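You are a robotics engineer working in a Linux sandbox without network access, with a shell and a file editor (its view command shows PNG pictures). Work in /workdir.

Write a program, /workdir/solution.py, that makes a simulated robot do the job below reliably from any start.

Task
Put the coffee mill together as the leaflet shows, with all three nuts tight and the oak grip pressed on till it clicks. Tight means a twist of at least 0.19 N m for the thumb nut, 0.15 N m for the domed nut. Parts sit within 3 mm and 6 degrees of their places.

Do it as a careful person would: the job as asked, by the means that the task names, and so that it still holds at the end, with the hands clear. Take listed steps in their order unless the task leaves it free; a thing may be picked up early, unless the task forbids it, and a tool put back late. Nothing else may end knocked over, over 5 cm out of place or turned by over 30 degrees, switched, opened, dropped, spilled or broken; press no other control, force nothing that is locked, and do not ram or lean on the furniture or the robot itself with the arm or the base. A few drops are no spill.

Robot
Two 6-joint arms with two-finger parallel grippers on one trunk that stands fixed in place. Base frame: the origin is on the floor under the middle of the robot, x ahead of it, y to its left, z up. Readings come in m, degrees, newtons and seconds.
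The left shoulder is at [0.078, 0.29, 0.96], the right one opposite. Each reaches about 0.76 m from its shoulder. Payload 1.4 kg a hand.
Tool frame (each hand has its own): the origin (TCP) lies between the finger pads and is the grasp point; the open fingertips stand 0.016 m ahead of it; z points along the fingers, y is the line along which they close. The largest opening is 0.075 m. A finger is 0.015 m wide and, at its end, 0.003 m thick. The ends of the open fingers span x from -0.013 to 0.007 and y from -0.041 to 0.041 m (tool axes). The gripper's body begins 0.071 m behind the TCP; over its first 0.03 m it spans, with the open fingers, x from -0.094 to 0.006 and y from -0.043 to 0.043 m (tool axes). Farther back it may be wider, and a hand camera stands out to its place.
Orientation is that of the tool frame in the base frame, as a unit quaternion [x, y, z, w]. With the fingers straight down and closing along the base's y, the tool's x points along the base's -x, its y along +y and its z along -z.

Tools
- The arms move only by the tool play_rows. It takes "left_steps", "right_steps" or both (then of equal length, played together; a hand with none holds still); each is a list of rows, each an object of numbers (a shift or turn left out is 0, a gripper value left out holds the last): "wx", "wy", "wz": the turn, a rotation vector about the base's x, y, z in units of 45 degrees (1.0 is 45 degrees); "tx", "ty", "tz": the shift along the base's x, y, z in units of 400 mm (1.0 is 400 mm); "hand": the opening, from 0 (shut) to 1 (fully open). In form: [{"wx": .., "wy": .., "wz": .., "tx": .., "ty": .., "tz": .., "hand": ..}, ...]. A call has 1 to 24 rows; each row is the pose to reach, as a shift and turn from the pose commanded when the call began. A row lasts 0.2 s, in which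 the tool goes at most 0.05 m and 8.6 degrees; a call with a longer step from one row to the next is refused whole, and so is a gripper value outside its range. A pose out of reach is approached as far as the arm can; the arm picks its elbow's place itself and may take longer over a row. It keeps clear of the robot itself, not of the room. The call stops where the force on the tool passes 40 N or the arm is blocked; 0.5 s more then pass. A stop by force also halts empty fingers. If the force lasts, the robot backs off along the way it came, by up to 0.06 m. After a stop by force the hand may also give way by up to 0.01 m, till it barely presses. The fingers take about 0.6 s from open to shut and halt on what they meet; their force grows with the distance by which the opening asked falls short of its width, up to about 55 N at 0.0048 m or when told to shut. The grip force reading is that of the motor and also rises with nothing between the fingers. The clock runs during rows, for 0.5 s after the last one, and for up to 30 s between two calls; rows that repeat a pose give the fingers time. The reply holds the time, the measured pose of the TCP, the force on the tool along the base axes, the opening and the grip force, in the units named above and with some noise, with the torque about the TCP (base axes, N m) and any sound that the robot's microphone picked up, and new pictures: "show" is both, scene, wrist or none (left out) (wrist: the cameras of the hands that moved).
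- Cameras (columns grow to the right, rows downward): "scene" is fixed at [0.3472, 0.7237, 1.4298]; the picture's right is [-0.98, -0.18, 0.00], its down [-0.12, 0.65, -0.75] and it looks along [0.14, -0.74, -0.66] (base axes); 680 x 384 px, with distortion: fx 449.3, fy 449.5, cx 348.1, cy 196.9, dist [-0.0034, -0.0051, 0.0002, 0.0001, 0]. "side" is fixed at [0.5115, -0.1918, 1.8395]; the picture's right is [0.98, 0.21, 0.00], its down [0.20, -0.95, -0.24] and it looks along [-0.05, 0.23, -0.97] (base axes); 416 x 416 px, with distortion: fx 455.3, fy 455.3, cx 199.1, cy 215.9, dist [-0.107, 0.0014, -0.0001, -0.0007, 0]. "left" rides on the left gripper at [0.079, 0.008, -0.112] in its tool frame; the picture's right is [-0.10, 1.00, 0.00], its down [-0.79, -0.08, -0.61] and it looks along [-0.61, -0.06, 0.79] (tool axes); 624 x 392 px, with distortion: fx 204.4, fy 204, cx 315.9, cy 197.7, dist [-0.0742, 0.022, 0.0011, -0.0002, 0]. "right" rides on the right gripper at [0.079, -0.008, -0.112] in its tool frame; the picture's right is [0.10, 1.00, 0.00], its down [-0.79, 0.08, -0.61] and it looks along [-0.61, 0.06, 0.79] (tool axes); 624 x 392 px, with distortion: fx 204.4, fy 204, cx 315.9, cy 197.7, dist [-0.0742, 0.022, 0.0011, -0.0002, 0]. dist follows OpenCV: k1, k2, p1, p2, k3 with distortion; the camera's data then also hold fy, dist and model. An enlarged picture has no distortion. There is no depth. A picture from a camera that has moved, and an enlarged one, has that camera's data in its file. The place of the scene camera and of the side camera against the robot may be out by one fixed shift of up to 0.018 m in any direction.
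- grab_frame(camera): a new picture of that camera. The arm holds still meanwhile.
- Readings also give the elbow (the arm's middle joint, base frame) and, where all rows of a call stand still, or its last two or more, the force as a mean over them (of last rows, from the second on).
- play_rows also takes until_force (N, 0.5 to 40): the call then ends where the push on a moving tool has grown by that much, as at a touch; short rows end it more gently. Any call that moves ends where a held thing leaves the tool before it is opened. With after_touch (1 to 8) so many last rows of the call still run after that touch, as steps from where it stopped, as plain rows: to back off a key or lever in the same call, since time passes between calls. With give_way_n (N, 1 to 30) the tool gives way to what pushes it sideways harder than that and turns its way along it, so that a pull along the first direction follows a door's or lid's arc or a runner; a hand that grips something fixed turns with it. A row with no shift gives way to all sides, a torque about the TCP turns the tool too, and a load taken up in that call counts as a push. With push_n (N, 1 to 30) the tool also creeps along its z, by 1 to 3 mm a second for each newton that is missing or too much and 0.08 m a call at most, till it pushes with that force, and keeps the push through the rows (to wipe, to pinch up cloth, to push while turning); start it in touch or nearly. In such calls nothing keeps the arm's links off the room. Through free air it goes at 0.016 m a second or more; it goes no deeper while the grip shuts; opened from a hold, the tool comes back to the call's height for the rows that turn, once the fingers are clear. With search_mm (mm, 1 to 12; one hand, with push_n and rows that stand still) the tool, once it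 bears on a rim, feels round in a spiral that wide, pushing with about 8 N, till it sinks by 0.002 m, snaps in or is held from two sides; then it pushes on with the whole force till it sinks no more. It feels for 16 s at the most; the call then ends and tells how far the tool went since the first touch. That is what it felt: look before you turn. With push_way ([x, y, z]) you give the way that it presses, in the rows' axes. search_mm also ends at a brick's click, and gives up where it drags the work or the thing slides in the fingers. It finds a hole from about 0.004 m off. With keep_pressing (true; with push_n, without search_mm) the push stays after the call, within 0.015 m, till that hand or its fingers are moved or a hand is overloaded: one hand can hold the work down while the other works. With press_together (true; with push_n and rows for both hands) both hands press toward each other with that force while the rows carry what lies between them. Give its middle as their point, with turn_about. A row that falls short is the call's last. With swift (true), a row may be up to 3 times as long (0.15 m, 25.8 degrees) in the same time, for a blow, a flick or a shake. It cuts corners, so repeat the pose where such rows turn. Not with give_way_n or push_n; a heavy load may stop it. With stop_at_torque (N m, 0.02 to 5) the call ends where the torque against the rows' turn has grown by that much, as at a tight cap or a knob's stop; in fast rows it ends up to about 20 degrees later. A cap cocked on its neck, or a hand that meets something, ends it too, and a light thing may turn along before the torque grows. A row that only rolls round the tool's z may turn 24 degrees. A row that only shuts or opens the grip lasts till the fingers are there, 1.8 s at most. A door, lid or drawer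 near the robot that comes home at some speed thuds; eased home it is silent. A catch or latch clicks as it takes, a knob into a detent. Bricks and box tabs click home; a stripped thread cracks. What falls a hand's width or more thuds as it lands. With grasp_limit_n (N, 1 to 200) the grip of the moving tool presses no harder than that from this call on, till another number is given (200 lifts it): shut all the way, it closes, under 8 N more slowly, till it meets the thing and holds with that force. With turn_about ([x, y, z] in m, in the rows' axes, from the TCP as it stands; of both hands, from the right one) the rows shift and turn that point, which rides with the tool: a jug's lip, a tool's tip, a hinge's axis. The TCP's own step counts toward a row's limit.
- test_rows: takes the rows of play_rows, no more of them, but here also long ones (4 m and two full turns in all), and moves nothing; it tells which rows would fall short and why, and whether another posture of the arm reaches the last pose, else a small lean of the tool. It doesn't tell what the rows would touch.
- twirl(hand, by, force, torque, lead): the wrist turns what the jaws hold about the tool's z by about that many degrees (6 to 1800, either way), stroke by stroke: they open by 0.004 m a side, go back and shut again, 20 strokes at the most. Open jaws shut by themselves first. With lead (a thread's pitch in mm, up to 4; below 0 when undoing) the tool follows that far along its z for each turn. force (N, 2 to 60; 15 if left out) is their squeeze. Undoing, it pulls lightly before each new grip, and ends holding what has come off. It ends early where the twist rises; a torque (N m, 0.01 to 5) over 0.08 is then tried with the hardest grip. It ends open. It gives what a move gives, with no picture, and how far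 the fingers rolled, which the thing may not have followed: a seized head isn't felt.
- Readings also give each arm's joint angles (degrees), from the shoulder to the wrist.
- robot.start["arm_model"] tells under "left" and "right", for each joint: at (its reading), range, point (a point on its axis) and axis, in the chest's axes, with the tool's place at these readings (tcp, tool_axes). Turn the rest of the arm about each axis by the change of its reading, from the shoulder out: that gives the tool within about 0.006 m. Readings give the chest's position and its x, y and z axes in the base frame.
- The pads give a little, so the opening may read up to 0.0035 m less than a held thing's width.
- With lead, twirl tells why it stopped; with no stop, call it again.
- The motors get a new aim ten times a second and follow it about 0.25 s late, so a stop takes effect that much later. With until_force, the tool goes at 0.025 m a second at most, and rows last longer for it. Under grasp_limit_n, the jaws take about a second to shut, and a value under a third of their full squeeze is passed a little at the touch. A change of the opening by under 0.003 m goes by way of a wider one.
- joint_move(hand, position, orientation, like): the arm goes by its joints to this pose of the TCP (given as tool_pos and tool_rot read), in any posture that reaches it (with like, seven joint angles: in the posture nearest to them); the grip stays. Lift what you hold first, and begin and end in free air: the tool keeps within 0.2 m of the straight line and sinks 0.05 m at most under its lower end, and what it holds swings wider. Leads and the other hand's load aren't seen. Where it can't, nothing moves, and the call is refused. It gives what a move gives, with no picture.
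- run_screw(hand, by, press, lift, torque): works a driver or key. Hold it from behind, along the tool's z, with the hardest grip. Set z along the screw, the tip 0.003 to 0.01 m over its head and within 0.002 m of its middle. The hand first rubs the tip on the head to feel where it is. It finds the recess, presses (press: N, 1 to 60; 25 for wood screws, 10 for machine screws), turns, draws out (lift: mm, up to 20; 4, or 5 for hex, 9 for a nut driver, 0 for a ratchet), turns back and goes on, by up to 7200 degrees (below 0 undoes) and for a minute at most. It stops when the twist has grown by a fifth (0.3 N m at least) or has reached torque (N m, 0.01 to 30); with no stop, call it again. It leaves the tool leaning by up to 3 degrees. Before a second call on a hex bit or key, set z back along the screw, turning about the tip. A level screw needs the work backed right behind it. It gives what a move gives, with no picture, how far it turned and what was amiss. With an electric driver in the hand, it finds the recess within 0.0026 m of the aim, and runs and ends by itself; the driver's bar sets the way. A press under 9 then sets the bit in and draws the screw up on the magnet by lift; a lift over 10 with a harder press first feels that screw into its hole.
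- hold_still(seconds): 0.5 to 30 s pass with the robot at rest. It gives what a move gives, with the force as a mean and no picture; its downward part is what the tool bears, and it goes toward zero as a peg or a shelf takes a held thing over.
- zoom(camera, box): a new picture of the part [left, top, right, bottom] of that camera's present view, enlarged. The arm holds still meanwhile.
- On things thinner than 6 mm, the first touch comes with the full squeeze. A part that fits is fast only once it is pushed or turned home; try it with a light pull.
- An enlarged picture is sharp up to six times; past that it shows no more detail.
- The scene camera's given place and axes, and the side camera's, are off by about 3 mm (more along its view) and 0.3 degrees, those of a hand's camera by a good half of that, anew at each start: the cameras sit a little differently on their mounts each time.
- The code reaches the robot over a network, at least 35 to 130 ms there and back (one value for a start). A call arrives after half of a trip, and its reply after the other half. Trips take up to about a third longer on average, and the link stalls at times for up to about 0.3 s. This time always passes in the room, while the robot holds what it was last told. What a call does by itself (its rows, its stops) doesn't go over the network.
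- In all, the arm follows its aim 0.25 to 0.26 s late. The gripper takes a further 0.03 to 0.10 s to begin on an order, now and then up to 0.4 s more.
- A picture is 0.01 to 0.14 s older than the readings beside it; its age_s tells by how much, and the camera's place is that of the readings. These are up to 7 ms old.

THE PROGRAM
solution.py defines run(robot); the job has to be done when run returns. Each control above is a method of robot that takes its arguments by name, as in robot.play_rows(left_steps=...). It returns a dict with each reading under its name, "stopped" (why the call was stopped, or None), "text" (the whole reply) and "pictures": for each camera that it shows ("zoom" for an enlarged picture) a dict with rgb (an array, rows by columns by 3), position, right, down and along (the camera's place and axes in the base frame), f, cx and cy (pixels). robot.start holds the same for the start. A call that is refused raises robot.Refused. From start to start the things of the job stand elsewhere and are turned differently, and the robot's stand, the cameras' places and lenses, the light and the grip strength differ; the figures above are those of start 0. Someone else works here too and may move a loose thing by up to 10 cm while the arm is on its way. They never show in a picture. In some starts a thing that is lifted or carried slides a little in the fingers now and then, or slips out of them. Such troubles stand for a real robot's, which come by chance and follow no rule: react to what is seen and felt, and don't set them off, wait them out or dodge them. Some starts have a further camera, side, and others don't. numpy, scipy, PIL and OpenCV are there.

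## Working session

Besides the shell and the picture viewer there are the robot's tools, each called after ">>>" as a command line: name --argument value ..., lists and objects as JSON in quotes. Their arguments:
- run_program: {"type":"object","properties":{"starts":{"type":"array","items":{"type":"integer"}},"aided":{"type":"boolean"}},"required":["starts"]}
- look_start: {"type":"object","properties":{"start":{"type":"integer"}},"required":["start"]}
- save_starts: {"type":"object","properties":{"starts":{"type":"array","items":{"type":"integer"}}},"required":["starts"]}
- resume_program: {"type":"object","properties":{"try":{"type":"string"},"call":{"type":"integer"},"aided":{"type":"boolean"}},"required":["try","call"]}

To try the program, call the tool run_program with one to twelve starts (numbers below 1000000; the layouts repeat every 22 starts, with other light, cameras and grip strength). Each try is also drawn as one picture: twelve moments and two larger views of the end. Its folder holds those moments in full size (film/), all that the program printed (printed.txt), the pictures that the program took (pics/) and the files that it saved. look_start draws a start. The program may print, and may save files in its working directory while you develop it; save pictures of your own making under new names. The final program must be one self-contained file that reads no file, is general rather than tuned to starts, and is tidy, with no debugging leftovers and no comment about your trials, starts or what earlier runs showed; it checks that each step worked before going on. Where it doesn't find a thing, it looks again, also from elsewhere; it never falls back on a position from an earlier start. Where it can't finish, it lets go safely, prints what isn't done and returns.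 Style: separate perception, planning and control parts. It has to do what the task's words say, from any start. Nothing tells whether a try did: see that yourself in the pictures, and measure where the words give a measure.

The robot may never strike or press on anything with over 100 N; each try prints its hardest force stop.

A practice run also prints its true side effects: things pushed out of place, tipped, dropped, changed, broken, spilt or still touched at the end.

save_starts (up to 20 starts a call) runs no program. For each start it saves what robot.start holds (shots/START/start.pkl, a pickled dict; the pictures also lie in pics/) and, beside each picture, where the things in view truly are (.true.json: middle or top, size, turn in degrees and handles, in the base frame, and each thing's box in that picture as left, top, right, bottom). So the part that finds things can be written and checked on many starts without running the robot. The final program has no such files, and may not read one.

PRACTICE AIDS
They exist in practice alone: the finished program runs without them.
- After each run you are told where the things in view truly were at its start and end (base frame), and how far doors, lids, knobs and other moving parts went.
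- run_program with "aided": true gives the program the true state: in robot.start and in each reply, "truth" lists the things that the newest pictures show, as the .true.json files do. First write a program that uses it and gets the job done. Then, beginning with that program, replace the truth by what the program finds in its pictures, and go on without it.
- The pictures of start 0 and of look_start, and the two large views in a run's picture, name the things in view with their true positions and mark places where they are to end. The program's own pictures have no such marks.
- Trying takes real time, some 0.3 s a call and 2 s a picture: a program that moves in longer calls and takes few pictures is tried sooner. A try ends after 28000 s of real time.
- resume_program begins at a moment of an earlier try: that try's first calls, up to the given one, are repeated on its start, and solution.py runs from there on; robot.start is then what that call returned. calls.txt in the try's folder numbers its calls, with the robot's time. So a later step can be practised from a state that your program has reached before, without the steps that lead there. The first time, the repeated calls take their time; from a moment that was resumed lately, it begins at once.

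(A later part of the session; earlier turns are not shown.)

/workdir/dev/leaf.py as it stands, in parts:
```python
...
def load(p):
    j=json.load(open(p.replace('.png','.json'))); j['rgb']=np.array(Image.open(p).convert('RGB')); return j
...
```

```bash
cd /workdir; cat > dev/ex.py <<'EOF'
"""Small helpers for experiments."""
import numpy as np, pickle, time
from scipy.spatial.transform import Rotation as Rot
np.set_printoptions(precision=4,suppress=True,linewidth=170)
DOWN=np.diag([-1.,1,-1])
def Rz(d): return Rot.from_euler('z',d,degrees=True).as_matrix()
def Ry(d): return Rot.from_euler('y',d,degrees=True).as_matrix()
def Rx(d): return Rot.from_euler('x',d,degrees=True).as_matrix()
def rv(R): return np.degrees(Rot.from_matrix(R).as_rotvec())
def row(d=(0,0,0),w=(0,0,0),hand=None):
    r=dict(tx=d[0]/.4,ty=d[1]/.4,tz=d[2]/.4,wx=w[0]/45,wy=w[1]/45,wz=w[2]/45)
    r={k:float(v) for k,v in r.items()}
    if hand is not None: r['hand']=float(hand)
    return r
class A:
    def __init__(s,robot,side):
        s.robot=robot;s.side=side;s.take(robot.start);s.cp=s.p.copy();s.cR=s.R.copy();s.log=[]
    def take(s,r):
        s.r=r;s.p=np.array(r[s.side+'_tool_pos']);s.R=Rot.from_quat(r[s.side+'_tool_rot']).as_matrix();s.q=np.array(r[s.side+'_joint angles']);s.f=np.array(r[s.side+'_force'])
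    def play(s,rows,**k):
        r=s.robot.play_rows(**{s.side+'_steps':rows},**k);s.take(r)
        l=rows[-1];s.cp=s.cp+.4*np.array([l['tx'],l['ty'],l['tz']]);s.cR=Rot.from_rotvec(np.radians(45*np.array([l['wx'],l['wy'],l['wz']]))).as_matrix()@s.cR
        if r['stopped']: print('STOP',r['stopped'])
        s.log.append(dict(cp=s.cp.copy(),cR=s.cR.copy(),p=s.p,R=s.R,q=s.q,f=s.f,t=r['t']))
        return r
    def go(s,p,R=None,hand=None,step=.04,hold=1,**k):
        R=s.cR if R is None else R
        d=np.array(p)-s.cp;w=rv(R@s.cR.T)
        n=int(np.ceil(max(np.linalg.norm(d)/step,np.linalg.norm(w)/8,1)))
        if n>22:
            s.go(s.cp+d/2,Rot.from_rotvec(np.radians(w/2)).as_matrix()@s.cR,hand,step,0);return s.go(p,R,hand,step,hold,**k)
        return s.play([row(d*i/n,w*i/n,hand) for i in range(1,n+1)]+[row(d,w,hand)]*hold,**k)
    def show(s,tag=''):
        print(tag,'t%.1f'%s.r['t'],'p',s.p,'err mm',np.round((s.p-s.cp)*1e3,1),'rot',np.round(rv(s.R@s.cR.T),2),'q',s.q,'f',s.f)
EOF
cat > solution.py <<'EOF'
import sys; sys.path.insert(0,'/workdir/dev')
from ex import *
def run(robot):
    L=A(robot,'left'); t0=time.time()
    r=L.go([0.40,0.20,0.95],DOWN,show='wrist'); print(r['text']); print({k:v for k,v in r.items() if k not in('text','pictures')}); L.show()
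    print(time.time()-t0)
    for ax in range(3):
        for sg in (1,-1):
            for i in range(8):
                d=np.zeros(3);d[ax]=sg*.001
                L.go(L.cp+d,hold=0);L.show(f'{ax} {sg}')
    print(time.time()-t0)
    r=robot.hold_still(seconds=2);L.take(r);L.show('still')
    for p in ([0.45,0.2,0.95],[0.35,0.2,0.95],[0.35,0.3,0.95],[0.35,0.1,0.95],[0.35,0.1,0.85],[0.35,0.1,0.95]):
        L.go(p);L.show('big')
        r=robot.hold_still(seconds=1);L.take(r);L.show('still')
    print(time.time()-t0)
    for i in range(3): robot.grab_frame(camera='left')
    print(time.time()-t0)
    for i in range(3): robot.zoom(camera='left',box=[200,100,400,300])
    print(time.time()-t0)
    r=robot.test_rows(left_steps=[row([.4,0,-.2])]);print(r)
EOF
```

```text
(no output)
```

>>> run_program --starts '[0]' --aided true

```text
start 0: the program ran to its end; ended at 58 s after 69 calls; force stops 0; side effects: none; picture: runs/005_start0/film.png
truly, at the start (base frame, m): mill box middle [0.532, 0.122, 0.816], turned -94.0 degrees; grounds drawer middle [0.43, 0.301, 0.763], turned -89.0 degrees; ring burr middle [0.348, 0.128, 0.75], turned 162.0 degrees; burr spindle middle [0.637, -0.083, 0.82], turned -84.0 degrees; copper hopper middle [0.642, 0.331, 0.76], turned -80.0 degrees; iron bridge middle [0.546, -0.095, 0.748], turned -93.0 degrees; coil spring middle [0.411, -0.045, 0.748], turned 158.0 degrees; grind wheel middle [0.656, 0.038, 0.746], turned 3.0 degrees; nylon collar middle [0.5, -0.194, 0.745], turned -66.0 degrees; iron crank middle [0.406, 0.14, 0.757], turned -91.0 degrees; long brass spacer middle [0.565, 0.007, 0.761], turned -93.0 degrees; long brass spacer middle [0.445, -0.212, 0.761], turned -110.0 degrees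; domed nut middle [0.448, -0.108, 0.751], turned 55.0 degrees; oak grip middle [0.678, 0.219, 0.758], turned 115.0 degrees; thumb nut middle [0.403, 0.04, 0.746], turned -15.0 degrees; thumb nut middle [0.448, -0.16, 0.746], turned 114.0 degrees
truly, at the end (base frame, m): mill box middle [0.532, 0.122, 0.816], turned -94.0 degrees; grounds drawer middle [0.43, 0.301, 0.763], turned -89.0 degrees; ring burr middle [0.348, 0.128, 0.75], turned 162.0 degrees; burr spindle middle [0.637, -0.083, 0.82], turned -84.0 degrees; copper hopper middle [0.642, 0.331, 0.76], turned -80.0 degrees; iron bridge middle [0.546, -0.095, 0.748], turned -93.0 degrees; coil spring middle [0.411, -0.045, 0.748], turned 158.0 degrees; grind wheel middle [0.656, 0.038, 0.746], turned 3.0 degrees; nylon collar middle [0.5, -0.194, 0.745], turned -66.0 degrees; iron crank middle [0.406, 0.14, 0.757], turned -91.0 degrees; long brass spacer middle [0.565, 0.007, 0.761], turned -93.0 degrees; long brass spacer middle [0.445, -0.212, 0.761], turned -110.0 degrees; domed nut middle [0.448, -0.108, 0.751], turned 55.0 degrees; oak grip middle [0.678, 0.219, 0.758], turned 115.0 degrees; thumb nut middle [0.403, 0.04, 0.746], turned -15.0 degrees; thumb nut middle [0.448, -0.16, 0.746], turned 114.0 degrees
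ose from here)', 'left hand would fall short': 'row 1 (row 1: joint 4 at its end (1 is at the shoulder); short by 0.298 m and 0.0 degrees; no clear posture reaches the last pose from here)', 'truth': [{'name': 'mill box', 'centre': [0.532, 0.122, 0.816], 'size': [0.148, 0.152, 0.153], 'yaw': -94.0, 'tilt': 0, 'foot_top_z': [0.74, 0.893]}, {'name': 'grounds drawer', 'centre': [0.43, 0.301, 0.763], 'size': [0.1, 0.146, 0.046], 'yaw': -89.0, 'tilt': 0, 'foot_top_z': [0.74, 0.786]}, {'name': 'ring burr', 'centre': [0.348, 0.128, 0.75], 'size': [0.048, 0.058, 0.02], 'yaw': 162.0, 'tilt': 0, 'foot_top_z': [0.74, 0.76]}, {'name': 'burr spindle', 'centre': [0.637, -0.083, 0.82], 'size': [0.029, 0.028, 0.145], 'yaw': -84.0, 'tilt': 0, 'foot_top_z': [0.747, 0.892]}, {'name': 'copper hopper', 'centre': [0.642, 0.331, 0.76], 'size': [0.086, 0.084, 0.041], 'yaw': -80.0, 'tilt': 0, 'foot_top_z': [0.74, 0.781]}, {'name': 'iron bridge', 'centre': [0.546, -0.095, 0.748], 'size': [0.132, 0.024, 0.016], 'yaw': -93.0, 'tilt': 0, 'foot_top_z': [0.74, 0.756]}, {'name': 'coil spring', 'centre': [0.411, -0.045, 0.748], 'size': [0.018, 0.018, 0.016], 'yaw': 158.0, 'tilt': 0, 'foot_top_z': [0.74, 0.756]}, {'name': 'grind wheel', 'centre': [0.656, 0.038, 0.746], 'size': [0.042, 0.04, 0.012], 'yaw': 3.0, 'tilt': 0, 'foot_top_z': [0.74, 0.752]}, {'name': 'nylon collar', 'centre': [0.5, -0.194, 0.745], 'size': [0.026, 0.025, 0.01], 'yaw': -66.0, 'tilt': 0, 'foot_top_z': [0.74, 0.75]}, {'name': 'iron crank', 'centre': [0.406, 0.14, 0.757], 'size': [0.108, 0.019, 0.034], 'yaw': -91.0, 'tilt': 0, 'foot_top_z': [0.74, 0.774]}, {'name': 'long brass spacer', 'centre': [0.565, 0.007, 0.761], 'size': [0.015, 0.014, 0.042], 'yaw': -93.0, 'tilt': 0, 'foot_top_z': [0.74, 0.782]}, {'name': 'long brass spacer', 'centre':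 [0.445, -0.212, 0.761], 'size': [0.015, 0.014, 0.042], 'yaw': -110.0, 'tilt': 0, 'foot_top_z': [0.74, 0.782]}, {'name': 'domed nut', 'centre': [0.448, -0.108, 0.751], 'size': [0.025, 0.024, 0.023], 'yaw': 55.0, 'tilt': 0, 'foot_top_z': [0.74, 0.763]}, {'name': 'oak grip', 'centre': [0.678, 0.219, 0.758], 'size': [0.027, 0.026, 0.037], 'yaw': 115.0, 'tilt': 0, 'foot_top_z': [0.74, 0.777]}, {'name': 'thumb nut', 'centre': [0.403, 0.04, 0.746], 'size': [0.025, 0.024, 0.012], 'yaw': -15.0, 'tilt': 0, 'foot_top_z': [0.74, 0.752]}, {'name': 'thumb nut', 'centre': [0.448, -0.16, 0.746], 'size': [0.025, 0.024, 0.012], 'yaw': 114.0, 'tilt': 0, 'foot_top_z': [0.74, 0.752]}], 'pictures': {}}
```

```bash
cd /workdir; d=$(ls -d runs/* | tail -1); cut -c1-220 $d/printed.txt
```

```text
t: 1.6
left_tool_pos: [0.3944, 0.2007, 0.9528]
left_tool_rot: [-0.001, 1.0, -0.001, 0.0]
left_force: [-1.1, 0.6, -0.2]
left_ft_torque: [0.0, 0.02, 0.04]
left_opening: 0.075
left_grip_force: 0.0
left_joint angles: [14.7, 26.8, 0.0, 77.5, 75.7, 89.9, 14.8]
left_elbow: [0.1952, 0.265, 1.196]
right_tool_pos: [0.261, -0.4627, 1.006]
right_tool_rot: [0.001, 1.0, -0.007, 0.0]
right_force: [0.0, 0.1, -0.1]
right_ft_torque: [-0.01, -0.04, -0.01]
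right_opening: 0.075
right_grip_force: 0.1
right_joint angles: [-33.2, 4.6, 0.0, 93.9, 81.1, 90.7, -33.1]
right_elbow: [0.0946, -0.323, 1.223]
left joints allow a turn about the tool's z of: [140.0, -100.0]
chest position: [-0.0002, -0.0001, 0.96]
chest axes: [[1.0, 0.0, 0.0], [0.0, 1.0, 0.0], [0.0, 0.0, 1.0]]
{'stopped': None, 't': 1.6, 'left_tool_pos': [0.3944, 0.2007, 0.9528], 'left_tool_rot': [-0.001, 1.0, -0.001, 0.0], 'left_force': [-1.1, 0.6, -0.2], 'left_ft_torque': [0.0, 0.02, 0.04], 'left_opening': 0.075, 'left_grip_
 t1.6 p [0.3944 0.2007 0.9528] err mm [-5.6  0.7  2.8] rot [-0.11 -0.    0.11] q [14.7 26.8  0.  77.5 75.7 89.9 14.8] f [-1.1  0.6 -0.2]
2.1527462005615234
0 1 t2.3 p [0.3968 0.2003 0.9531] err mm [-4.2  0.3  3.1] rot [-0.11 -0.23  0.  ] q [14.7 27.2  0.  76.9 75.7 89.9 14.7] f [-0.7  0.7  0.8]
0 1 t3.1 p [0.3973 0.2004 0.9527] err mm [-4.7  0.4  2.7] rot [-0.11 -0.11  0.  ] q [14.6 27.3  0.  76.8 75.7 89.9 14.7] f [-1.7  0.7  0.7]
0 1 t3.8 p [0.3994 0.1996 0.9519] err mm [-3.6 -0.4  1.9] rot [-0.11 -0.23  0.  ] q [14.6 27.8  0.  76.2 75.7 89.9 14.6] f [-1.3  0.3 -0.8]
0 1 t4.5 p [0.4013 0.2002 0.9512] err mm [-2.7  0.2  1.2] rot [-0.11 -0.23  0.  ] q [14.5 28.1  0.  75.9 75.7 89.9 14.5] f [-1.2  0.  -1. ]
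0 1 t5.3 p [0.4034 0.1996 0.9521] err mm [-1.6 -0.4  2.1] rot [-0.23 -0.46  0.  ] q [14.5 28.5  0.  75.1 75.9 89.9 14.5] f [-1.1  0.5 -0.2]
0 1 t6.0 p [0.4039 0.1998 0.9519] err mm [-2.1 -0.2  1.9] rot [-0.23 -0.46  0.  ] q [14.5 28.6  0.  75.1 75.9 89.9 14.5] f [-1.1 -0.6 -1.1]
0 1 t6.8 p [0.4058 0.1992 0.9523] err mm [-1.2 -0.8  2.3] rot [-0.23 -0.46  0.  ] q [14.5 29.1  0.  74.2 76.2 89.9 14.5] f [-2.3  0.2 -0.5]
0 1 t7.5 p [0.4066 0.199  0.9523] err mm [-1.4 -1.   2.3] rot [-0.23 -0.46  0.  ] q [14.5 29.3  0.  73.8 76.3 89.9 14.5] f [-1.9  0.3 -1.2]
0 -1 t8.3 p [0.4067 0.199  0.9523] err mm [-0.3 -1.   2.3] rot [-0.23 -0.46  0.  ] q [14.5 29.3  0.  73.8 76.3 89.9 14.5] f [-1.7  0.3 -0.8]
0 -1 t9.0 p [0.407  0.1983 0.9525] err mm [ 1.  -1.7  2.5] rot [-0.23 -0.57  0.  ] q [14.5 29.2  0.  73.9 76.3 89.9 14.5] f [ 0.4  1.  -0.3]
0 -1 t9.8 p [0.4057 0.1984 0.9517] err mm [ 0.7 -1.6  1.7] rot [-0.23 -0.34 -0.11] q [14.6 29.2  0.  74.1 76.3 89.9 14.5] f [ 1.5 -0.3  0.8]
0 -1 t10.5 p [0.4049 0.1987 0.9506] err mm [ 0.9 -1.3  0.6] rot [-0.11 -0.23 -0.11] q [14.6 29.2  0.  74.4 76.2 89.9 14.5] f [ 0.9  0.1 -0.5]
0 -1 t11.2 p [0.4028 0.1992 0.9484] err mm [-0.2 -0.8 -1.6] rot [-0.    0.34 -0.11] q [14.6 29.2  0.  75.  76.1 89.9 14.5] f [0.9 0.3 0.1]
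0 -1 t12.0 p [0.4016 0.1997 0.9474] err mm [-0.4 -0.3 -2.6] rot [ 0.11  0.57 -0.11] q [14.6 29.1  0.  75.4 76.  89.9 14.5] f [ 0.7 -0.7  0.4]
0 -1 t12.7 p [0.4016 0.1997 0.9474] err mm [ 0.6 -0.3 -2.6] rot [ 0.11  0.57 -0.11] q [14.6 29.1  0.  75.4 76.  89.9 14.5] f [ 1.3  0.3 -0.6]
0 -1 t13.5 p [0.3989 0.2006 0.9463] err mm [-1.1  0.6 -3.7] rot [ 0.11  0.57 -0.11] q [14.5 28.6  0.  76.5 75.6 89.9 14.5] f [ 1.  -1.  -0.3]
1 1 t14.2 p [0.3987 0.2006 0.9475] err mm [-1.3 -0.4 -2.5] rot [-0.    0.57 -0.11] q [14.5 28.3  0.  76.6 75.6 89.9 14.5] f [ 0.9 -0.7  0.4]
1 1 t15.0 p [0.3988 0.2009 0.9474] err mm [-1.2 -1.1 -2.6] rot [0.11 0.57 0.  ] q [14.5 28.4  0.  76.5 75.6 89.9 14.5] f [ 0.7 -1.1 -0.8]
1 1 t15.7 p [0.3988 0.2014 0.9473] err mm [-1.2 -1.6 -2.7] rot [0.11 0.57 0.  ] q [14.4 28.3  0.  76.6 75.6 89.9 14.4] f [ 0.6 -0.2  0.3]
1 1 t16.5 p [0.3988 0.2015 0.9473] err mm [-1.2 -2.5 -2.7] rot [0.11 0.57 0.  ] q [14.4 28.3  0.  76.6 75.6 89.9 14.4] f [ 0.7 -0.7 -0.6]
1 1 t17.2 p [0.3993 0.203  0.9475] err mm [-0.7 -2.  -2.5] rot [0.11 0.57 0.  ] q [14.2 28.4  0.  76.5 75.6 89.9 14.2] f [-0.1 -0.6 -0.6]
1 1 t17.9 p [0.3999 0.205  0.9473] err mm [-0.1 -1.  -2.7] rot [0.11 0.46 0.11] q [13.9 28.3  0.  76.6 75.6 89.9 13.9] f [ 0.7 -0.3  0.6]
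1 1 t18.7 p [0.3999 0.205  0.9473] err mm [-0.1 -2.  -2.7] rot [0.11 0.46 0.11] q [13.9 28.3  0.  76.6 75.6 89.9 13.9] f [-0.2  0.7 -0.2]
1 1 t19.4 p [0.4002 0.2062 0.9471] err mm [ 0.2 -1.8 -2.9] rot [0.11 0.46 0.11] q [13.7 28.3  0.  76.6 75.5 89.9 13.8] f [ 0.5 -0.2  0.1]
1 -1 t20.2 p [0.4002 0.2062 0.9471] err mm [ 0.2 -0.8 -2.9] rot [0.11 0.46 0.11] q [13.7 28.3  0.  76.6 75.5 89.9 13.8] f [ 1.5  0.2 -0.2]
1 -1 t20.9 p [0.4002 0.206  0.947 ] err mm [ 0.2 -0.  -3. ] rot [0.11 0.46 0.  ] q [13.7 28.3  0.  76.6 75.5 89.9 13.8] f [0.3 0.3 0.3]
1 -1 t21.7 p [0.3999 0.2049 0.9472] err mm [-0.1 -0.1 -2.8] rot [ 0.11  0.46 -0.11] q [13.9 28.3  0.  76.6 75.5 89.9 13.8] f [ 0.5 -0.3 -0.5]
1 -1 t22.4 p [0.3997 0.2045 0.9471] err mm [-0.3  0.5 -2.9] rot [ 0.11  0.46 -0.11] q [14.  28.4  0.  76.6 75.5 89.9 13.8] f [ 0.1 -0.1  0.2]
1 -1 t23.1 p [0.3997 0.2043 0.9472] err mm [-0.3  1.3 -2.8] rot [-0.    0.46 -0.23] q [14.  28.3  0.  76.6 75.5 89.9 13.8] f [ 0.   0.  -0.4]
1 -1 t23.9 p [0.3995 0.2037 0.9472] err mm [-0.5  1.7 -2.8] rot [-0.    0.46 -0.11] q [14.1 28.3  0.  76.6 75.5 89.9 14. ] f [-1.4  0.8 -0.9]
1 -1 t24.6 p [0.3994 0.2032 0.9473] err mm [-0.6  2.2 -2.7] rot [-0.    0.46 -0.11] q [14.1 28.3  0.  76.6 75.5 89.9 14. ] f [-1.3  0.6  0.3]
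1 -1 t25.4 p [0.399  0.2013 0.9475] err mm [-1.   1.3 -2.5] rot [-0.    0.46 -0.23] q [14.4 28.3  0.  76.6 75.5 89.9 14.3] f [-0.3 -0.1 -0.7]
2 1 t26.1 p [0.3991 0.2012 0.9479] err mm [-0.9  1.2 -3.1] rot [-0.    0.46 -0.23] q [14.4 28.3  0.  76.5 75.6 89.9 14.3] f [-0.1 -0.2 -0.1]
2 1 t26.9 p [0.3991 0.2016 0.9488] err mm [-0.9  1.6 -3.2] rot [-0.    0.46 -0.11] q [14.4 28.3  0.  76.3 75.8 89.9 14.3] f [ 0.5  0.6 -0.7]
2 1 t27.6 p [0.3992 0.2017 0.9497] err mm [-0.8  1.7 -3.3] rot [-0.    0.46 -0.11] q [14.4 28.3  0.  76.1 76.1 89.9 14.3] f [-0.6  0.1 -0.8]
2 1 t28.4 p [0.3995 0.2015 0.9507] err mm [-0.5  1.5 -3.3] rot [-0.    0.46 -0.11] q [14.4 28.3  0.  75.8 76.2 89.9 14.3] f [-0.4  0.  -1.6]
2 1 t29.1 p [0.3994 0.201  0.9508] err mm [-0.6  1.  -4.2] rot [-0.    0.46 -0.11] q [14.5 28.3  0.  75.8 76.2 89.9 14.3] f [ 0.4 -0.1 -0.3]
2 1 t29.9 p [0.3995 0.2016 0.9508] err mm [-0.5  1.6 -5.2] rot [-0.    0.46 -0.11] q [14.4 28.3  0.  75.8 76.3 89.9 14.3] f [-0.3  0.7 -0.2]
2 1 t30.6 p [0.3999 0.2009 0.9527] err mm [-0.1  0.9 -4.3] rot [-0.    0.34 -0.11] q [14.5 28.3  0.  75.3 76.6 89.9 14.3] f [-1.4  1.  -0.7]
2 1 t31.4 p [0.3995 0.201  0.9539] err mm [-0.5  1.  -4.1] rot [-0.    0.34 -0.11] q [14.5 28.3  0.  75.1 76.9 89.9 14.3] f [0.2 0.5 0.3]
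2 -1 t32.1 p [0.3997 0.201  0.9539] err mm [-0.3  1.  -3.1] rot [-0.    0.34 -0.11] q [14.4 28.3  0.  75.1 76.9 89.9 14.3] f [-0.4 -0.2 -0.6]
2 -1 t32.8 p [0.3997 0.201  0.9539] err mm [-0.3  1.  -2.1] rot [-0.    0.34 -0.11] q [14.5 28.3  0.  75.1 76.9 89.9 14.3] f [0.5 0.1 0.1]
2 -1 t33.6 p [0.3997 0.2007 0.9538] err mm [-0.3  0.7 -1.2] rot [-0.    0.34 -0.11] q [14.5 28.3  0.  75.1 76.8 89.9 14.4] f [ 0.1 -0.6 -0.1]
2 -1 t34.3 p [0.4    0.2008 0.9537] err mm [ 0.   0.8 -0.3] rot [-0.    0.23 -0.11] q [14.5 28.3  0.  75.1 76.7 89.9 14.3] f [0.3 0.3 0.5]
2 -1 t35.1 p [0.4007 0.2006 0.9538] err mm [0.7 0.6 0.8] rot [-0.11  0.11 -0.11] q [14.5 28.3  0.  75.1 76.6 89.9 14.3] f [ 0.9 -0.5  0.6]
2 -1 t35.8 p [0.4006 0.2009 0.952 ] err mm [0.6 0.9 0. ] rot [-0.11  0.11 -0.11] q [14.4 28.3  0.  75.5 76.3 89.9 14.3] f [ 0.  -0.3  0.4]
2 -1 t36.6 p [0.4006 0.2003 0.9513] err mm [0.6 0.3 0.3] rot [-0.11  0.   -0.11] q [14.5 28.3  0.  75.7 76.  89.9 14.4] f [ 1.5  0.2 -0.7]
2 -1 t37.3 p [0.401  0.2009 0.9502] err mm [1.  0.9 0.2] rot [-0.11  0.   -0.11] q [14.4 28.3  0.  75.8 75.8 89.9 14.3] f [ 0.  -0.9 -0.4]
29.948999881744385
still t39.9 p [0.4009 0.2009 0.9503] err mm [0.9 0.9 0.3] rot [-0.11  0.   -0.11] q [14.4 28.3  0.  75.9 75.8 89.9 14.3] f [ 0.9 -0.1  0.3]
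big t41.0 p [0.4504 0.1978 0.9515] err mm [ 0.4 -2.2  1.5] rot [-0.23 -0.57  0.11] q [13.2 41.1  0.  55.1 83.2 89.9 13.3] f [-1.6  0.2  0.3]
still t42.5 p [0.4505 0.1978 0.9515] err mm [ 0.5 -2.2  1.5] rot [-0.23 -0.57  0.11] q [13.2 41.1  0.  55.1 83.2 89.9 13.3] f [-1.4  0.1 -1.2]
big t43.9 p [0.3492 0.2001 0.9485] err mm [-0.8  0.1 -1.5] rot [-0.    0.34 -0.23] q [16.6 17.2  0.  91.9 71.2 89.9 16.4] f [1.4 0.2 0.5]
still t45.4 p [0.3491 0.2001 0.9485] err mm [-0.9  0.1 -1.5] rot [-0.    0.34 -0.23] q [16.6 17.2  0.  91.9 71.2 89.9 16.4] f [ 1.  -0.4 -0.8]
big t46.8 p [0.3494 0.2976 0.9478] err mm [-0.6 -2.4 -2.2] rot [0.23 0.34 0.23] q [ 0.5 14.2  0.  96.  70.2 90.2  0.6] f [ 1.1 -0.1  0.1]
still t48.3 p [0.3494 0.2976 0.9478] err mm [-0.6 -2.4 -2.2] rot [0.23 0.34 0.23] q [ 0.5 14.2  0.  96.  70.2 90.2  0.6] f [1.4 0.5 0.1]
big t50.0 p [0.3483 0.1    0.9543] err mm [-1.7  0.   4.3] rot [-0.57 -0.23 -0.34] q [30.9 25.4  0.  79.2 74.8 89.6 30.6] f [-0.8  1.2  0.4]
still t51.6 p [0.3484 0.0999 0.9543] err mm [-1.6 -0.1  4.3] rot [-0.69 -0.23 -0.34] q [30.9 25.4  0.  79.2 74.8 89.6 30.6] f [-0.3  1.3  0.3]
big t52.9 p [0.3501 0.0977 0.8553] err mm [ 0.1 -2.3  5.3] rot [-0.8  -0.46 -0.23] q [31.  30.1  0.  95.2 53.9 89.6 30.8] f [ 0.  -0.1  0.4]
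still t54.5 p [0.35   0.0977 0.8551] err mm [ 0.  -2.3  5.1] rot [-0.8  -0.46 -0.23] q [31.  30.1  0.  95.2 53.9 89.6 30.8] f [-0.5  0.3 -0.4]
big t55.8 p [0.3484 0.1    0.9452] err mm [-1.6  0.  -4.8] rot [-0.    0.8  -0.23] q [30.9 26.7  0.  79.5 74.4 89.6 30.6] f [-0.7 -0.2 -0.3]
still t57.4 p [0.3485 0.1    0.9453] err mm [-1.5  0.  -4.7] rot [-0.    0.69 -0.23] q [30.9 26.7  0.  79.5 74.4 89.6 30.6] f [-0.2 -0.2  0.1]
42.75966811180115
45.1096715927124
46.95806121826172
{'stopped': None, 'text': 'left hand would fall short: row 1 (row 1: joint 4 at its end (1 is at the shoulder); short by 0.298 m and 0.0 degrees; no clear posture reaches the last pose from here)', 'left hand would fall 
```

```bash
cd /workdir; cat > solution.py <<'EOF'
import sys; sys.path.insert(0,'/workdir/dev')
from ex import *
def run(robot):
    L=A(robot,'left'); t0=time.time(); out=[]
    rng=np.random.default_rng(1)
    poses=[]
    for x,y,z,yaw,pit in [(.35,.2,.95,0,0),(.45,.2,.95,0,0),(.35,.2,.95,0,0),(.35,.35,.95,0,0),(.35,.2,.95,0,0),(.35,.05,.95,0,0),(.35,.2,.95,0,0),(.35,.2,1.02,0,0),(.35,.2,.95,0,0),
        (.35,.2,.95,40,0),(.35,.2,.95,80,0),(.35,.2,.95,0,0),(.35,.2,.95,-40,0),(.35,.2,.95,-80,0),(.35,.2,.95,0,0),(.40,.2,.95,0,20),(.45,.2,.95,0,40),(.55,.2,.97,0,40),(.6,.2,.97,0,30),(.55,.05,.97,-20,30),(.45,.0,.97,-20,15),
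        (.35,-.02,.90,0,0),(.33,.0,.82,0,0),(.33,.0,.82,40,0),(.33,.0,.9,0,0),(.33,.2,.9,0,0),(.30,.25,.83,0,0),(.30,.25,.83,-40,0),(.35,.2,.95,0,0)]:
        r=L.go([x,y,z],Rz(yaw)@Ry(-pit)@DOWN,show='wrist')
        out.append(dict(L.log[-1],pic=r['pictures']['left'],el=r['left_elbow']))
    pickle.dump(dict(out=out,start=robot.start),open('d.pkl','wb'))
    print(time.time()-t0, t0)
EOF
```

```text
(no output)
```

>>> run_program --starts '[0,22,44,66,88,110]'

```text
start 0: the program ran to its end; ended at 47 s after 29 calls; force stops 0; side effects: none; picture: runs/006_start0/film.png
truly, at the start (base frame, m): mill box middle [0.532, 0.122, 0.816], turned -94.0 degrees; grounds drawer middle [0.43, 0.301, 0.763], turned -89.0 degrees; ring burr middle [0.348, 0.128, 0.75], turned 162.0 degrees; burr spindle middle [0.637, -0.083, 0.82], turned -84.0 degrees; copper hopper middle [0.642, 0.331, 0.76], turned -80.0 degrees; iron bridge middle [0.546, -0.095, 0.748], turned -93.0 degrees; coil spring middle [0.411, -0.045, 0.748], turned 158.0 degrees; grind wheel middle [0.656, 0.038, 0.746], turned 3.0 degrees; nylon collar middle [0.5, -0.194, 0.745], turned -66.0 degrees; iron crank middle [0.406, 0.14, 0.757], turned -91.0 degrees; long brass spacer middle [0.565, 0.007, 0.761], turned -93.0 degrees; long brass spacer middle [0.445, -0.212, 0.761], turned -110.0 degrees; domed nut middle [0.448, -0.108, 0.751], turned 55.0 degrees; oak grip middle [0.678, 0.219, 0.758], turned 115.0 degrees; thumb nut middle [0.403, 0.04, 0.746], turned -15.0 degrees; thumb nut middle [0.448, -0.16, 0.746], turned 114.0 degrees
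truly, at the end (base frame, m): mill box middle [0.532, 0.122, 0.816], turned -94.0 degrees; grounds drawer middle [0.43, 0.301, 0.763], turned -89.0 degrees; ring burr middle [0.348, 0.128, 0.75], turned 162.0 degrees; burr spindle middle [0.637, -0.083, 0.82], turned -84.0 degrees; copper hopper middle [0.642, 0.331, 0.76], turned -80.0 degrees; iron bridge middle [0.546, -0.095, 0.748], turned -93.0 degrees; coil spring middle [0.411, -0.045, 0.748], turned 158.0 degrees; grind wheel middle [0.656, 0.038, 0.746], turned 3.0 degrees; nylon collar middle [0.5, -0.194, 0.745], turned -66.0 degrees; iron crank middle [0.406, 0.14, 0.757], turned -91.0 degrees; long brass spacer middle [0.565, 0.007, 0.761], turned -93.0 degrees; long brass spacer middle [0.445, -0.212, 0.761], turned -110.0 degrees; domed nut middle [0.448, -0.108, 0.751], turned 55.0 degrees; oak grip middle [0.678, 0.219, 0.758], turned 115.0 degrees; thumb nut middle [0.403, 0.04, 0.746], turned -15.0 degrees; thumb nut middle [0.448, -0.16, 0.746], turned 114.0 degrees
63.517812967300415 1798049479.7873166

start 22: the program ran to its end; ended at 49 s after 29 calls; force stops 0; side effects: none; picture: runs/006_start22/film.png
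truly, at the start (base frame, m): mill box middle [0.532, 0.122, 0.816], turned -94.0 degrees; grounds drawer middle [0.43, 0.301, 0.763], turned -89.0 degrees; ring burr middle [0.348, 0.128, 0.75], turned 162.0 degrees; burr spindle middle [0.637, -0.083, 0.82], turned -84.0 degrees; copper hopper middle [0.642, 0.331, 0.76], turned -80.0 degrees; iron bridge middle [0.546, -0.095, 0.748], turned -93.0 degrees; coil spring middle [0.411, -0.045, 0.748], turned 158.0 degrees; grind wheel middle [0.656, 0.038, 0.746], turned 3.0 degrees; nylon collar middle [0.499, -0.194, 0.745], turned -66.0 degrees; iron crank middle [0.406, 0.14, 0.757], turned -91.0 degrees; long brass spacer middle [0.565, 0.007, 0.761], turned -93.0 degrees; long brass spacer middle [0.445, -0.212, 0.761], turned -110.0 degrees; domed nut middle [0.448, -0.108, 0.751], turned 55.0 degrees; oak grip middle [0.678, 0.219, 0.758], turned 115.0 degrees; thumb nut middle [0.403, 0.04, 0.746], turned -15.0 degrees; thumb nut middle [0.448, -0.16, 0.746], turned 114.0 degrees
truly, at the end (base frame, m): mill box middle [0.532, 0.122, 0.816], turned -94.0 degrees; grounds drawer middle [0.43, 0.301, 0.763], turned -89.0 degrees; ring burr middle [0.348, 0.128, 0.75], turned 162.0 degrees; burr spindle middle [0.637, -0.083, 0.82], turned -84.0 degrees; copper hopper middle [0.642, 0.331, 0.76], turned -80.0 degrees; iron bridge middle [0.546, -0.095, 0.748], turned -93.0 degrees; coil spring middle [0.411, -0.045, 0.748], turned 158.0 degrees; grind wheel middle [0.656, 0.038, 0.746], turned 3.0 degrees; nylon collar middle [0.499, -0.194, 0.745], turned -66.0 degrees; iron crank middle [0.406, 0.14, 0.757], turned -91.0 degrees; long brass spacer middle [0.565, 0.007, 0.761], turned -93.0 degrees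; long brass spacer middle [0.445, -0.212, 0.761], turned -110.0 degrees; domed nut middle [0.448, -0.108, 0.751], turned 55.0 degrees; oak grip middle [0.678, 0.219, 0.758], turned 115.0 degrees; thumb nut middle [0.403, 0.04, 0.746], turned -15.0 degrees; thumb nut middle [0.448, -0.16, 0.746], turned 114.0 degrees
65.058917760849 1798049480.910603

start 44: the program ran to its end; ended at 47 s after 29 calls; force stops 0; side effects: none; picture: runs/006_start44/film.png
truly, at the start (base frame, m): mill box middle [0.532, 0.122, 0.816], turned -94.0 degrees; grounds drawer middle [0.43, 0.301, 0.763], turned -89.0 degrees; ring burr middle [0.348, 0.128, 0.75], turned 162.0 degrees; burr spindle middle [0.637, -0.083, 0.82], turned -84.0 degrees; copper hopper middle [0.642, 0.331, 0.76], turned -80.0 degrees; iron bridge middle [0.546, -0.095, 0.748], turned -93.0 degrees; coil spring middle [0.411, -0.045, 0.748], turned 158.0 degrees; grind wheel middle [0.656, 0.038, 0.746], turned 3.0 degrees; nylon collar middle [0.5, -0.194, 0.745], turned -66.0 degrees; iron crank middle [0.406, 0.14, 0.757], turned -91.0 degrees; long brass spacer middle [0.565, 0.007, 0.761], turned -93.0 degrees; long brass spacer middle [0.445, -0.212, 0.761], turned -110.0 degrees; domed nut middle [0.448, -0.108, 0.751], turned 55.0 degrees; oak grip middle [0.678, 0.219, 0.758], turned 115.0 degrees; thumb nut middle [0.403, 0.04, 0.746], turned -15.0 degrees; thumb nut middle [0.448, -0.16, 0.746], turned 114.0 degrees
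truly, at the end (base frame, m): mill box middle [0.532, 0.122, 0.816], turned -94.0 degrees; grounds drawer middle [0.43, 0.301, 0.763], turned -89.0 degrees; ring burr middle [0.348, 0.128, 0.75], turned 162.0 degrees; burr spindle middle [0.637, -0.083, 0.82], turned -84.0 degrees; copper hopper middle [0.642, 0.331, 0.76], turned -80.0 degrees; iron bridge middle [0.546, -0.095, 0.748], turned -93.0 degrees; coil spring middle [0.411, -0.045, 0.748], turned 158.0 degrees; grind wheel middle [0.656, 0.038, 0.746], turned 3.0 degrees; nylon collar middle [0.5, -0.194, 0.745], turned -66.0 degrees; iron crank middle [0.406, 0.14, 0.757], turned -91.0 degrees; long brass spacer middle [0.565, 0.007, 0.761], turned -93.0 degrees; long brass spacer middle [0.445, -0.212, 0.761], turned -110.0 degrees; domed nut middle [0.448, -0.108, 0.751], turned 55.0 degrees; oak grip middle [0.678, 0.219, 0.758], turned 115.0 degrees; thumb nut middle [0.403, 0.04, 0.746], turned -15.0 degrees; thumb nut middle [0.448, -0.16, 0.746], turned 114.0 degrees
62.73460865020752 1798049504.8761275

start 66: the program ran to its end; ended at 51 s after 29 calls; force stops 0; side effects: none; picture: runs/006_start66/film.png
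truly, at the start (base frame, m): mill box middle [0.532, 0.122, 0.816], turned -94.0 degrees; grounds drawer middle [0.43, 0.301, 0.763], turned -89.0 degrees; ring burr middle [0.348, 0.128, 0.75], turned 162.0 degrees; burr spindle middle [0.637, -0.083, 0.82], turned -84.0 degrees; copper hopper middle [0.642, 0.331, 0.76], turned -80.0 degrees; iron bridge middle [0.546, -0.095, 0.748], turned -93.0 degrees; coil spring middle [0.411, -0.045, 0.748], turned 158.0 degrees; grind wheel middle [0.656, 0.038, 0.746], turned 3.0 degrees; nylon collar middle [0.499, -0.194, 0.745], turned -66.0 degrees; iron crank middle [0.406, 0.14, 0.757], turned -91.0 degrees; long brass spacer middle [0.565, 0.007, 0.761], turned -93.0 degrees; long brass spacer middle [0.445, -0.212, 0.761], turned -110.0 degrees; domed nut middle [0.448, -0.108, 0.751], turned 55.0 degrees; oak grip middle [0.678, 0.219, 0.758], turned 115.0 degrees; thumb nut middle [0.403, 0.04, 0.746], turned -15.0 degrees; thumb nut middle [0.448, -0.16, 0.746], turned 114.0 degrees
truly, at the end (base frame, m): mill box middle [0.532, 0.122, 0.816], turned -94.0 degrees; grounds drawer middle [0.43, 0.301, 0.763], turned -89.0 degrees; ring burr middle [0.348, 0.128, 0.75], turned 162.0 degrees; burr spindle middle [0.637, -0.083, 0.82], turned -84.0 degrees; copper hopper middle [0.642, 0.331, 0.76], turned -80.0 degrees; iron bridge middle [0.546, -0.095, 0.748], turned -93.0 degrees; coil spring middle [0.411, -0.045, 0.748], turned 158.0 degrees; grind wheel middle [0.656, 0.038, 0.746], turned 3.0 degrees; nylon collar middle [0.499, -0.194, 0.745], turned -66.0 degrees; iron crank middle [0.406, 0.14, 0.757], turned -91.0 degrees; long brass spacer middle [0.565, 0.007, 0.761], turned -93.0 degrees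; long brass spacer middle [0.445, -0.212, 0.761], turned -110.0 degrees; domed nut middle [0.448, -0.108, 0.751], turned 55.0 degrees; oak grip middle [0.678, 0.219, 0.758], turned 115.0 degrees; thumb nut middle [0.403, 0.04, 0.746], turned -15.0 degrees; thumb nut middle [0.448, -0.16, 0.746], turned 114.0 degrees
67.35490536689758 1798049480.8448713

start 88: the program ran to its end; ended at 48 s after 29 calls; force stops 0; side effects: none; picture: runs/006_start88/film.png
truly, at the start (base frame, m): mill box middle [0.532, 0.122, 0.816], turned -94.0 degrees; grounds drawer middle [0.43, 0.301, 0.763], turned -89.0 degrees; ring burr middle [0.348, 0.128, 0.75], turned 162.0 degrees; burr spindle middle [0.637, -0.083, 0.82], turned -84.0 degrees; copper hopper middle [0.642, 0.331, 0.76], turned -80.0 degrees; iron bridge middle [0.546, -0.095, 0.748], turned -93.0 degrees; coil spring middle [0.411, -0.045, 0.748], turned 158.0 degrees; grind wheel middle [0.656, 0.038, 0.746], turned 3.0 degrees; nylon collar middle [0.5, -0.194, 0.745], turned -66.0 degrees; iron crank middle [0.406, 0.14, 0.757], turned -91.0 degrees; long brass spacer middle [0.565, 0.007, 0.761], turned -93.0 degrees; long brass spacer middle [0.445, -0.212, 0.761], turned -110.0 degrees; domed nut middle [0.448, -0.108, 0.751], turned 55.0 degrees; oak grip middle [0.678, 0.219, 0.758], turned 115.0 degrees; thumb nut middle [0.403, 0.04, 0.746], turned -15.0 degrees; thumb nut middle [0.448, -0.16, 0.746], turned 114.0 degrees
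truly, at the end (base frame, m): mill box middle [0.532, 0.122, 0.816], turned -94.0 degrees; grounds drawer middle [0.43, 0.301, 0.763], turned -89.0 degrees; ring burr middle [0.348, 0.128, 0.75], turned 162.0 degrees; burr spindle middle [0.637, -0.083, 0.82], turned -84.0 degrees; copper hopper middle [0.642, 0.331, 0.76], turned -80.0 degrees; iron bridge middle [0.546, -0.095, 0.748], turned -93.0 degrees; coil spring middle [0.411, -0.045, 0.748], turned 158.0 degrees; grind wheel middle [0.656, 0.038, 0.746], turned 3.0 degrees; nylon collar middle [0.5, -0.194, 0.745], turned -66.0 degrees; iron crank middle [0.406, 0.14, 0.757], turned -91.0 degrees; long brass spacer middle [0.565, 0.007, 0.761], turned -93.0 degrees; long brass spacer middle [0.445, -0.212, 0.761], turned -110.0 degrees; domed nut middle [0.448, -0.108, 0.751], turned 55.0 degrees; oak grip middle [0.678, 0.219, 0.758], turned 115.0 degrees; thumb nut middle [0.403, 0.04, 0.746], turned -15.0 degrees; thumb nut middle [0.448, -0.16, 0.746], turned 114.0 degrees
64.56194138526917 1798049503.49327

start 110: the program ran to its end; ended at 49 s after 29 calls; force stops 0; side effects: none; picture: runs/006_start110/film.png
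truly, at the start (base frame, m): mill box middle [0.532, 0.122, 0.816], turned -94.0 degrees; grounds drawer middle [0.43, 0.301, 0.763], turned -89.0 degrees; ring burr middle [0.348, 0.128, 0.75], turned 162.0 degrees; burr spindle middle [0.637, -0.083, 0.82], turned -84.0 degrees; copper hopper middle [0.642, 0.331, 0.76], turned -80.0 degrees; iron bridge middle [0.546, -0.095, 0.748], turned -93.0 degrees; coil spring middle [0.411, -0.045, 0.748], turned 158.0 degrees; grind wheel middle [0.656, 0.038, 0.746], turned 3.0 degrees; nylon collar middle [0.499, -0.194, 0.745], turned -66.0 degrees; iron crank middle [0.406, 0.14, 0.757], turned -91.0 degrees; long brass spacer middle [0.565, 0.007, 0.761], turned -93.0 degrees; long brass spacer middle [0.445, -0.212, 0.761], turned -110.0 degrees; domed nut middle [0.448, -0.108, 0.751], turned 55.0 degrees; oak grip middle [0.678, 0.219, 0.758], turned 115.0 degrees; thumb nut middle [0.403, 0.04, 0.746], turned -15.0 degrees; thumb nut middle [0.448, -0.16, 0.746], turned 114.0 degrees
truly, at the end (base frame, m): mill box middle [0.532, 0.122, 0.816], turned -94.0 degrees; grounds drawer middle [0.43, 0.301, 0.763], turned -89.0 degrees; ring burr middle [0.348, 0.128, 0.75], turned 162.0 degrees; burr spindle middle [0.637, -0.083, 0.82], turned -84.0 degrees; copper hopper middle [0.642, 0.331, 0.76], turned -80.0 degrees; iron bridge middle [0.546, -0.095, 0.748], turned -93.0 degrees; coil spring middle [0.411, -0.045, 0.748], turned 158.0 degrees; grind wheel middle [0.656, 0.038, 0.746], turned 3.0 degrees; nylon collar middle [0.499, -0.194, 0.745], turned -66.0 degrees; iron crank middle [0.406, 0.14, 0.757], turned -91.0 degrees; long brass spacer middle [0.565, 0.007, 0.761], turned -93.0 degrees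; long brass spacer middle [0.445, -0.212, 0.761], turned -110.0 degrees; domed nut middle [0.448, -0.108, 0.751], turned 55.0 degrees; oak grip middle [0.678, 0.219, 0.758], turned 115.0 degrees; thumb nut middle [0.403, 0.04, 0.746], turned -15.0 degrees; thumb nut middle [0.448, -0.16, 0.746], turned 114.0 degrees
64.78963303565979 1798049480.7066047
```

```bash
cd /workdir; tail -n 3 runs/00[6-9]*/printed.txt runs/01*/printed.txt; ls runs
```

```text
==> runs/006_start0/printed.txt <==
63.517812967300415 1798049479.7873166

==> runs/006_start110/printed.txt <==
64.78963303565979 1798049480.7066047

==> runs/006_start22/printed.txt <==
65.058917760849 1798049480.910603

==> runs/006_start44/printed.txt <==
62.73460865020752 1798049504.8761275

==> runs/006_start66/printed.txt <==
67.35490536689758 1798049480.8448713

==> runs/006_start88/printed.txt <==
64.56194138526917 1798049503.49327
001_start0
003_start0
005_start0
006_start0
006_start110
006_start22
006_start44
006_start66
006_start88tail: cannot open 'runs/01*/printed.txt' for reading: No such file or directory
```

```bash
cd /workdir; cat > dev/sheet.py <<'EOF'
import sys,glob,numpy as np,cv2
def sheet(files,out,cols=3,w=None,label=True):
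    ims=[]
    for f in files:
        im=cv2.imread(f) if isinstance(f,str) else np.ascontiguousarray(f[...,::-1])
        if w: im=cv2.resize(im,(w,int(round(im.shape[0]*w/im.shape[1]))),interpolation=cv2.INTER_AREA)
        if label and isinstance(f,str): cv2.putText(im,f.split('/')[-1][:-4],(3,14),0,.5,(0,255,255),1)
        ims.append(im)
    H=max(i.shape[0] for i in ims);W=max(i.shape[1] for i in ims)
    rows=(len(ims)+cols-1)//cols
    S=np.zeros((rows*H,cols*W,3),np.uint8)
    for k,i in enumerate(ims): S[k//cols*H:k//cols*H+i.shape[0],k%cols*W:k%cols*W+i.shape[1]]=i
    cv2.imwrite(out,S)
if __name__=='__main__':
    sheet(sys.argv[3:],'/workdir/dev/v.png',int(sys.argv[1]),int(sys.argv[2]) or None)
EOF
p=runs/006_start0/pics; python3 dev/sheet.py 2 0 $p/001_left.png $p/002_left.png $p/010_left.png $p/017_left.png $p/023_left.png $p/027_left.png
```

```text
[ WARN:0@0.024] global loadsave.cpp:275 findDecoder imread_('runs/006_start0/pics/010_left.png'): can't open/read file: check file path/integrity
Traceback (most recent call last):
  File "/workdir/dev/sheet.py", line 15, in <module>
    sheet(sys.argv[3:],'/workdir/dev/v.png',int(sys.argv[1]),int(sys.argv[2]) or None)
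    ~~~~~^^^^^^^^^^^^^^^^^^^^^^^^^^^^^^^^^^^^^^^^^^^^^^^^^^^^^^^^^^^^^^^^^^^^^^^^^^^^^
  File "/workdir/dev/sheet.py", line 9, in sheet
    H=max(i.shape[0] for i in ims);W=max(i.shape[1] for i in ims)
  File "/workdir/dev/sheet.py", line 9, in <genexpr>
    H=max(i.shape[0] for i in ims);W=max(i.shape[1] for i in ims)
          ^^^^^^^
AttributeError: 'NoneType' object has no attribute 'shape'
```

View /workdir/dev/v.png

```text
The path /workdir/dev/v.png does not exist. Please provide a valid path.
```

```bash
cd /workdir; ls runs/006_start0/ runs/006_start0/pics | tr '\n' ' '; python3 - <<'EOF'
import sys,pickle; sys.path.insert(0,'dev')
from sheet import sheet
o=pickle.load(open('runs/006_start0/d.pkl','rb'))['out']
sheet([o[i]['pic']['rgb'] for i in (0,1,9,16,22,26)],'dev/v.png',2)
EOF
```

```text
runs/006_start0/: calls.txt d.pkl film film.png pics printed.txt solution.py  runs/006_start0/pics: 000_left.json 000_left.png 000_right.json 000_right.png 000_scene.json 000_scene.png 000_side.json 000_side.png 001_left.json 001_left.png 002_left.json 002_left.png 003_left.json 003_left.png 004_left.json 004_left.png 006_left.json 006_left.png 007_left.json 007_left.png 008_left.json 008_left.png 009_left.json 009_left.png 011_left.json 011_left.png 012_left.json 012_left.png 013_left.json 013_left.png 014_left.json 014_left.png 016_left.json 016_left.png 017_left.json 017_left.png 018_left.json 018_left.png 020_left.json 020_left.png 021_left.json 021_left.png 022_left.json 022_left.png 023_left.json 023_left.png 025_left.json 025_left.png 026_left.json 026_left.png 027_left.json 027_left.png 028_left.json 028_left.png 030_left.json 030_left.png 031_left.json 031_left.png 032_left.json 032_left.png 034_left.json 034_left.png 035_left.json 035_left.png 036_left.json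 036_left.png 
```

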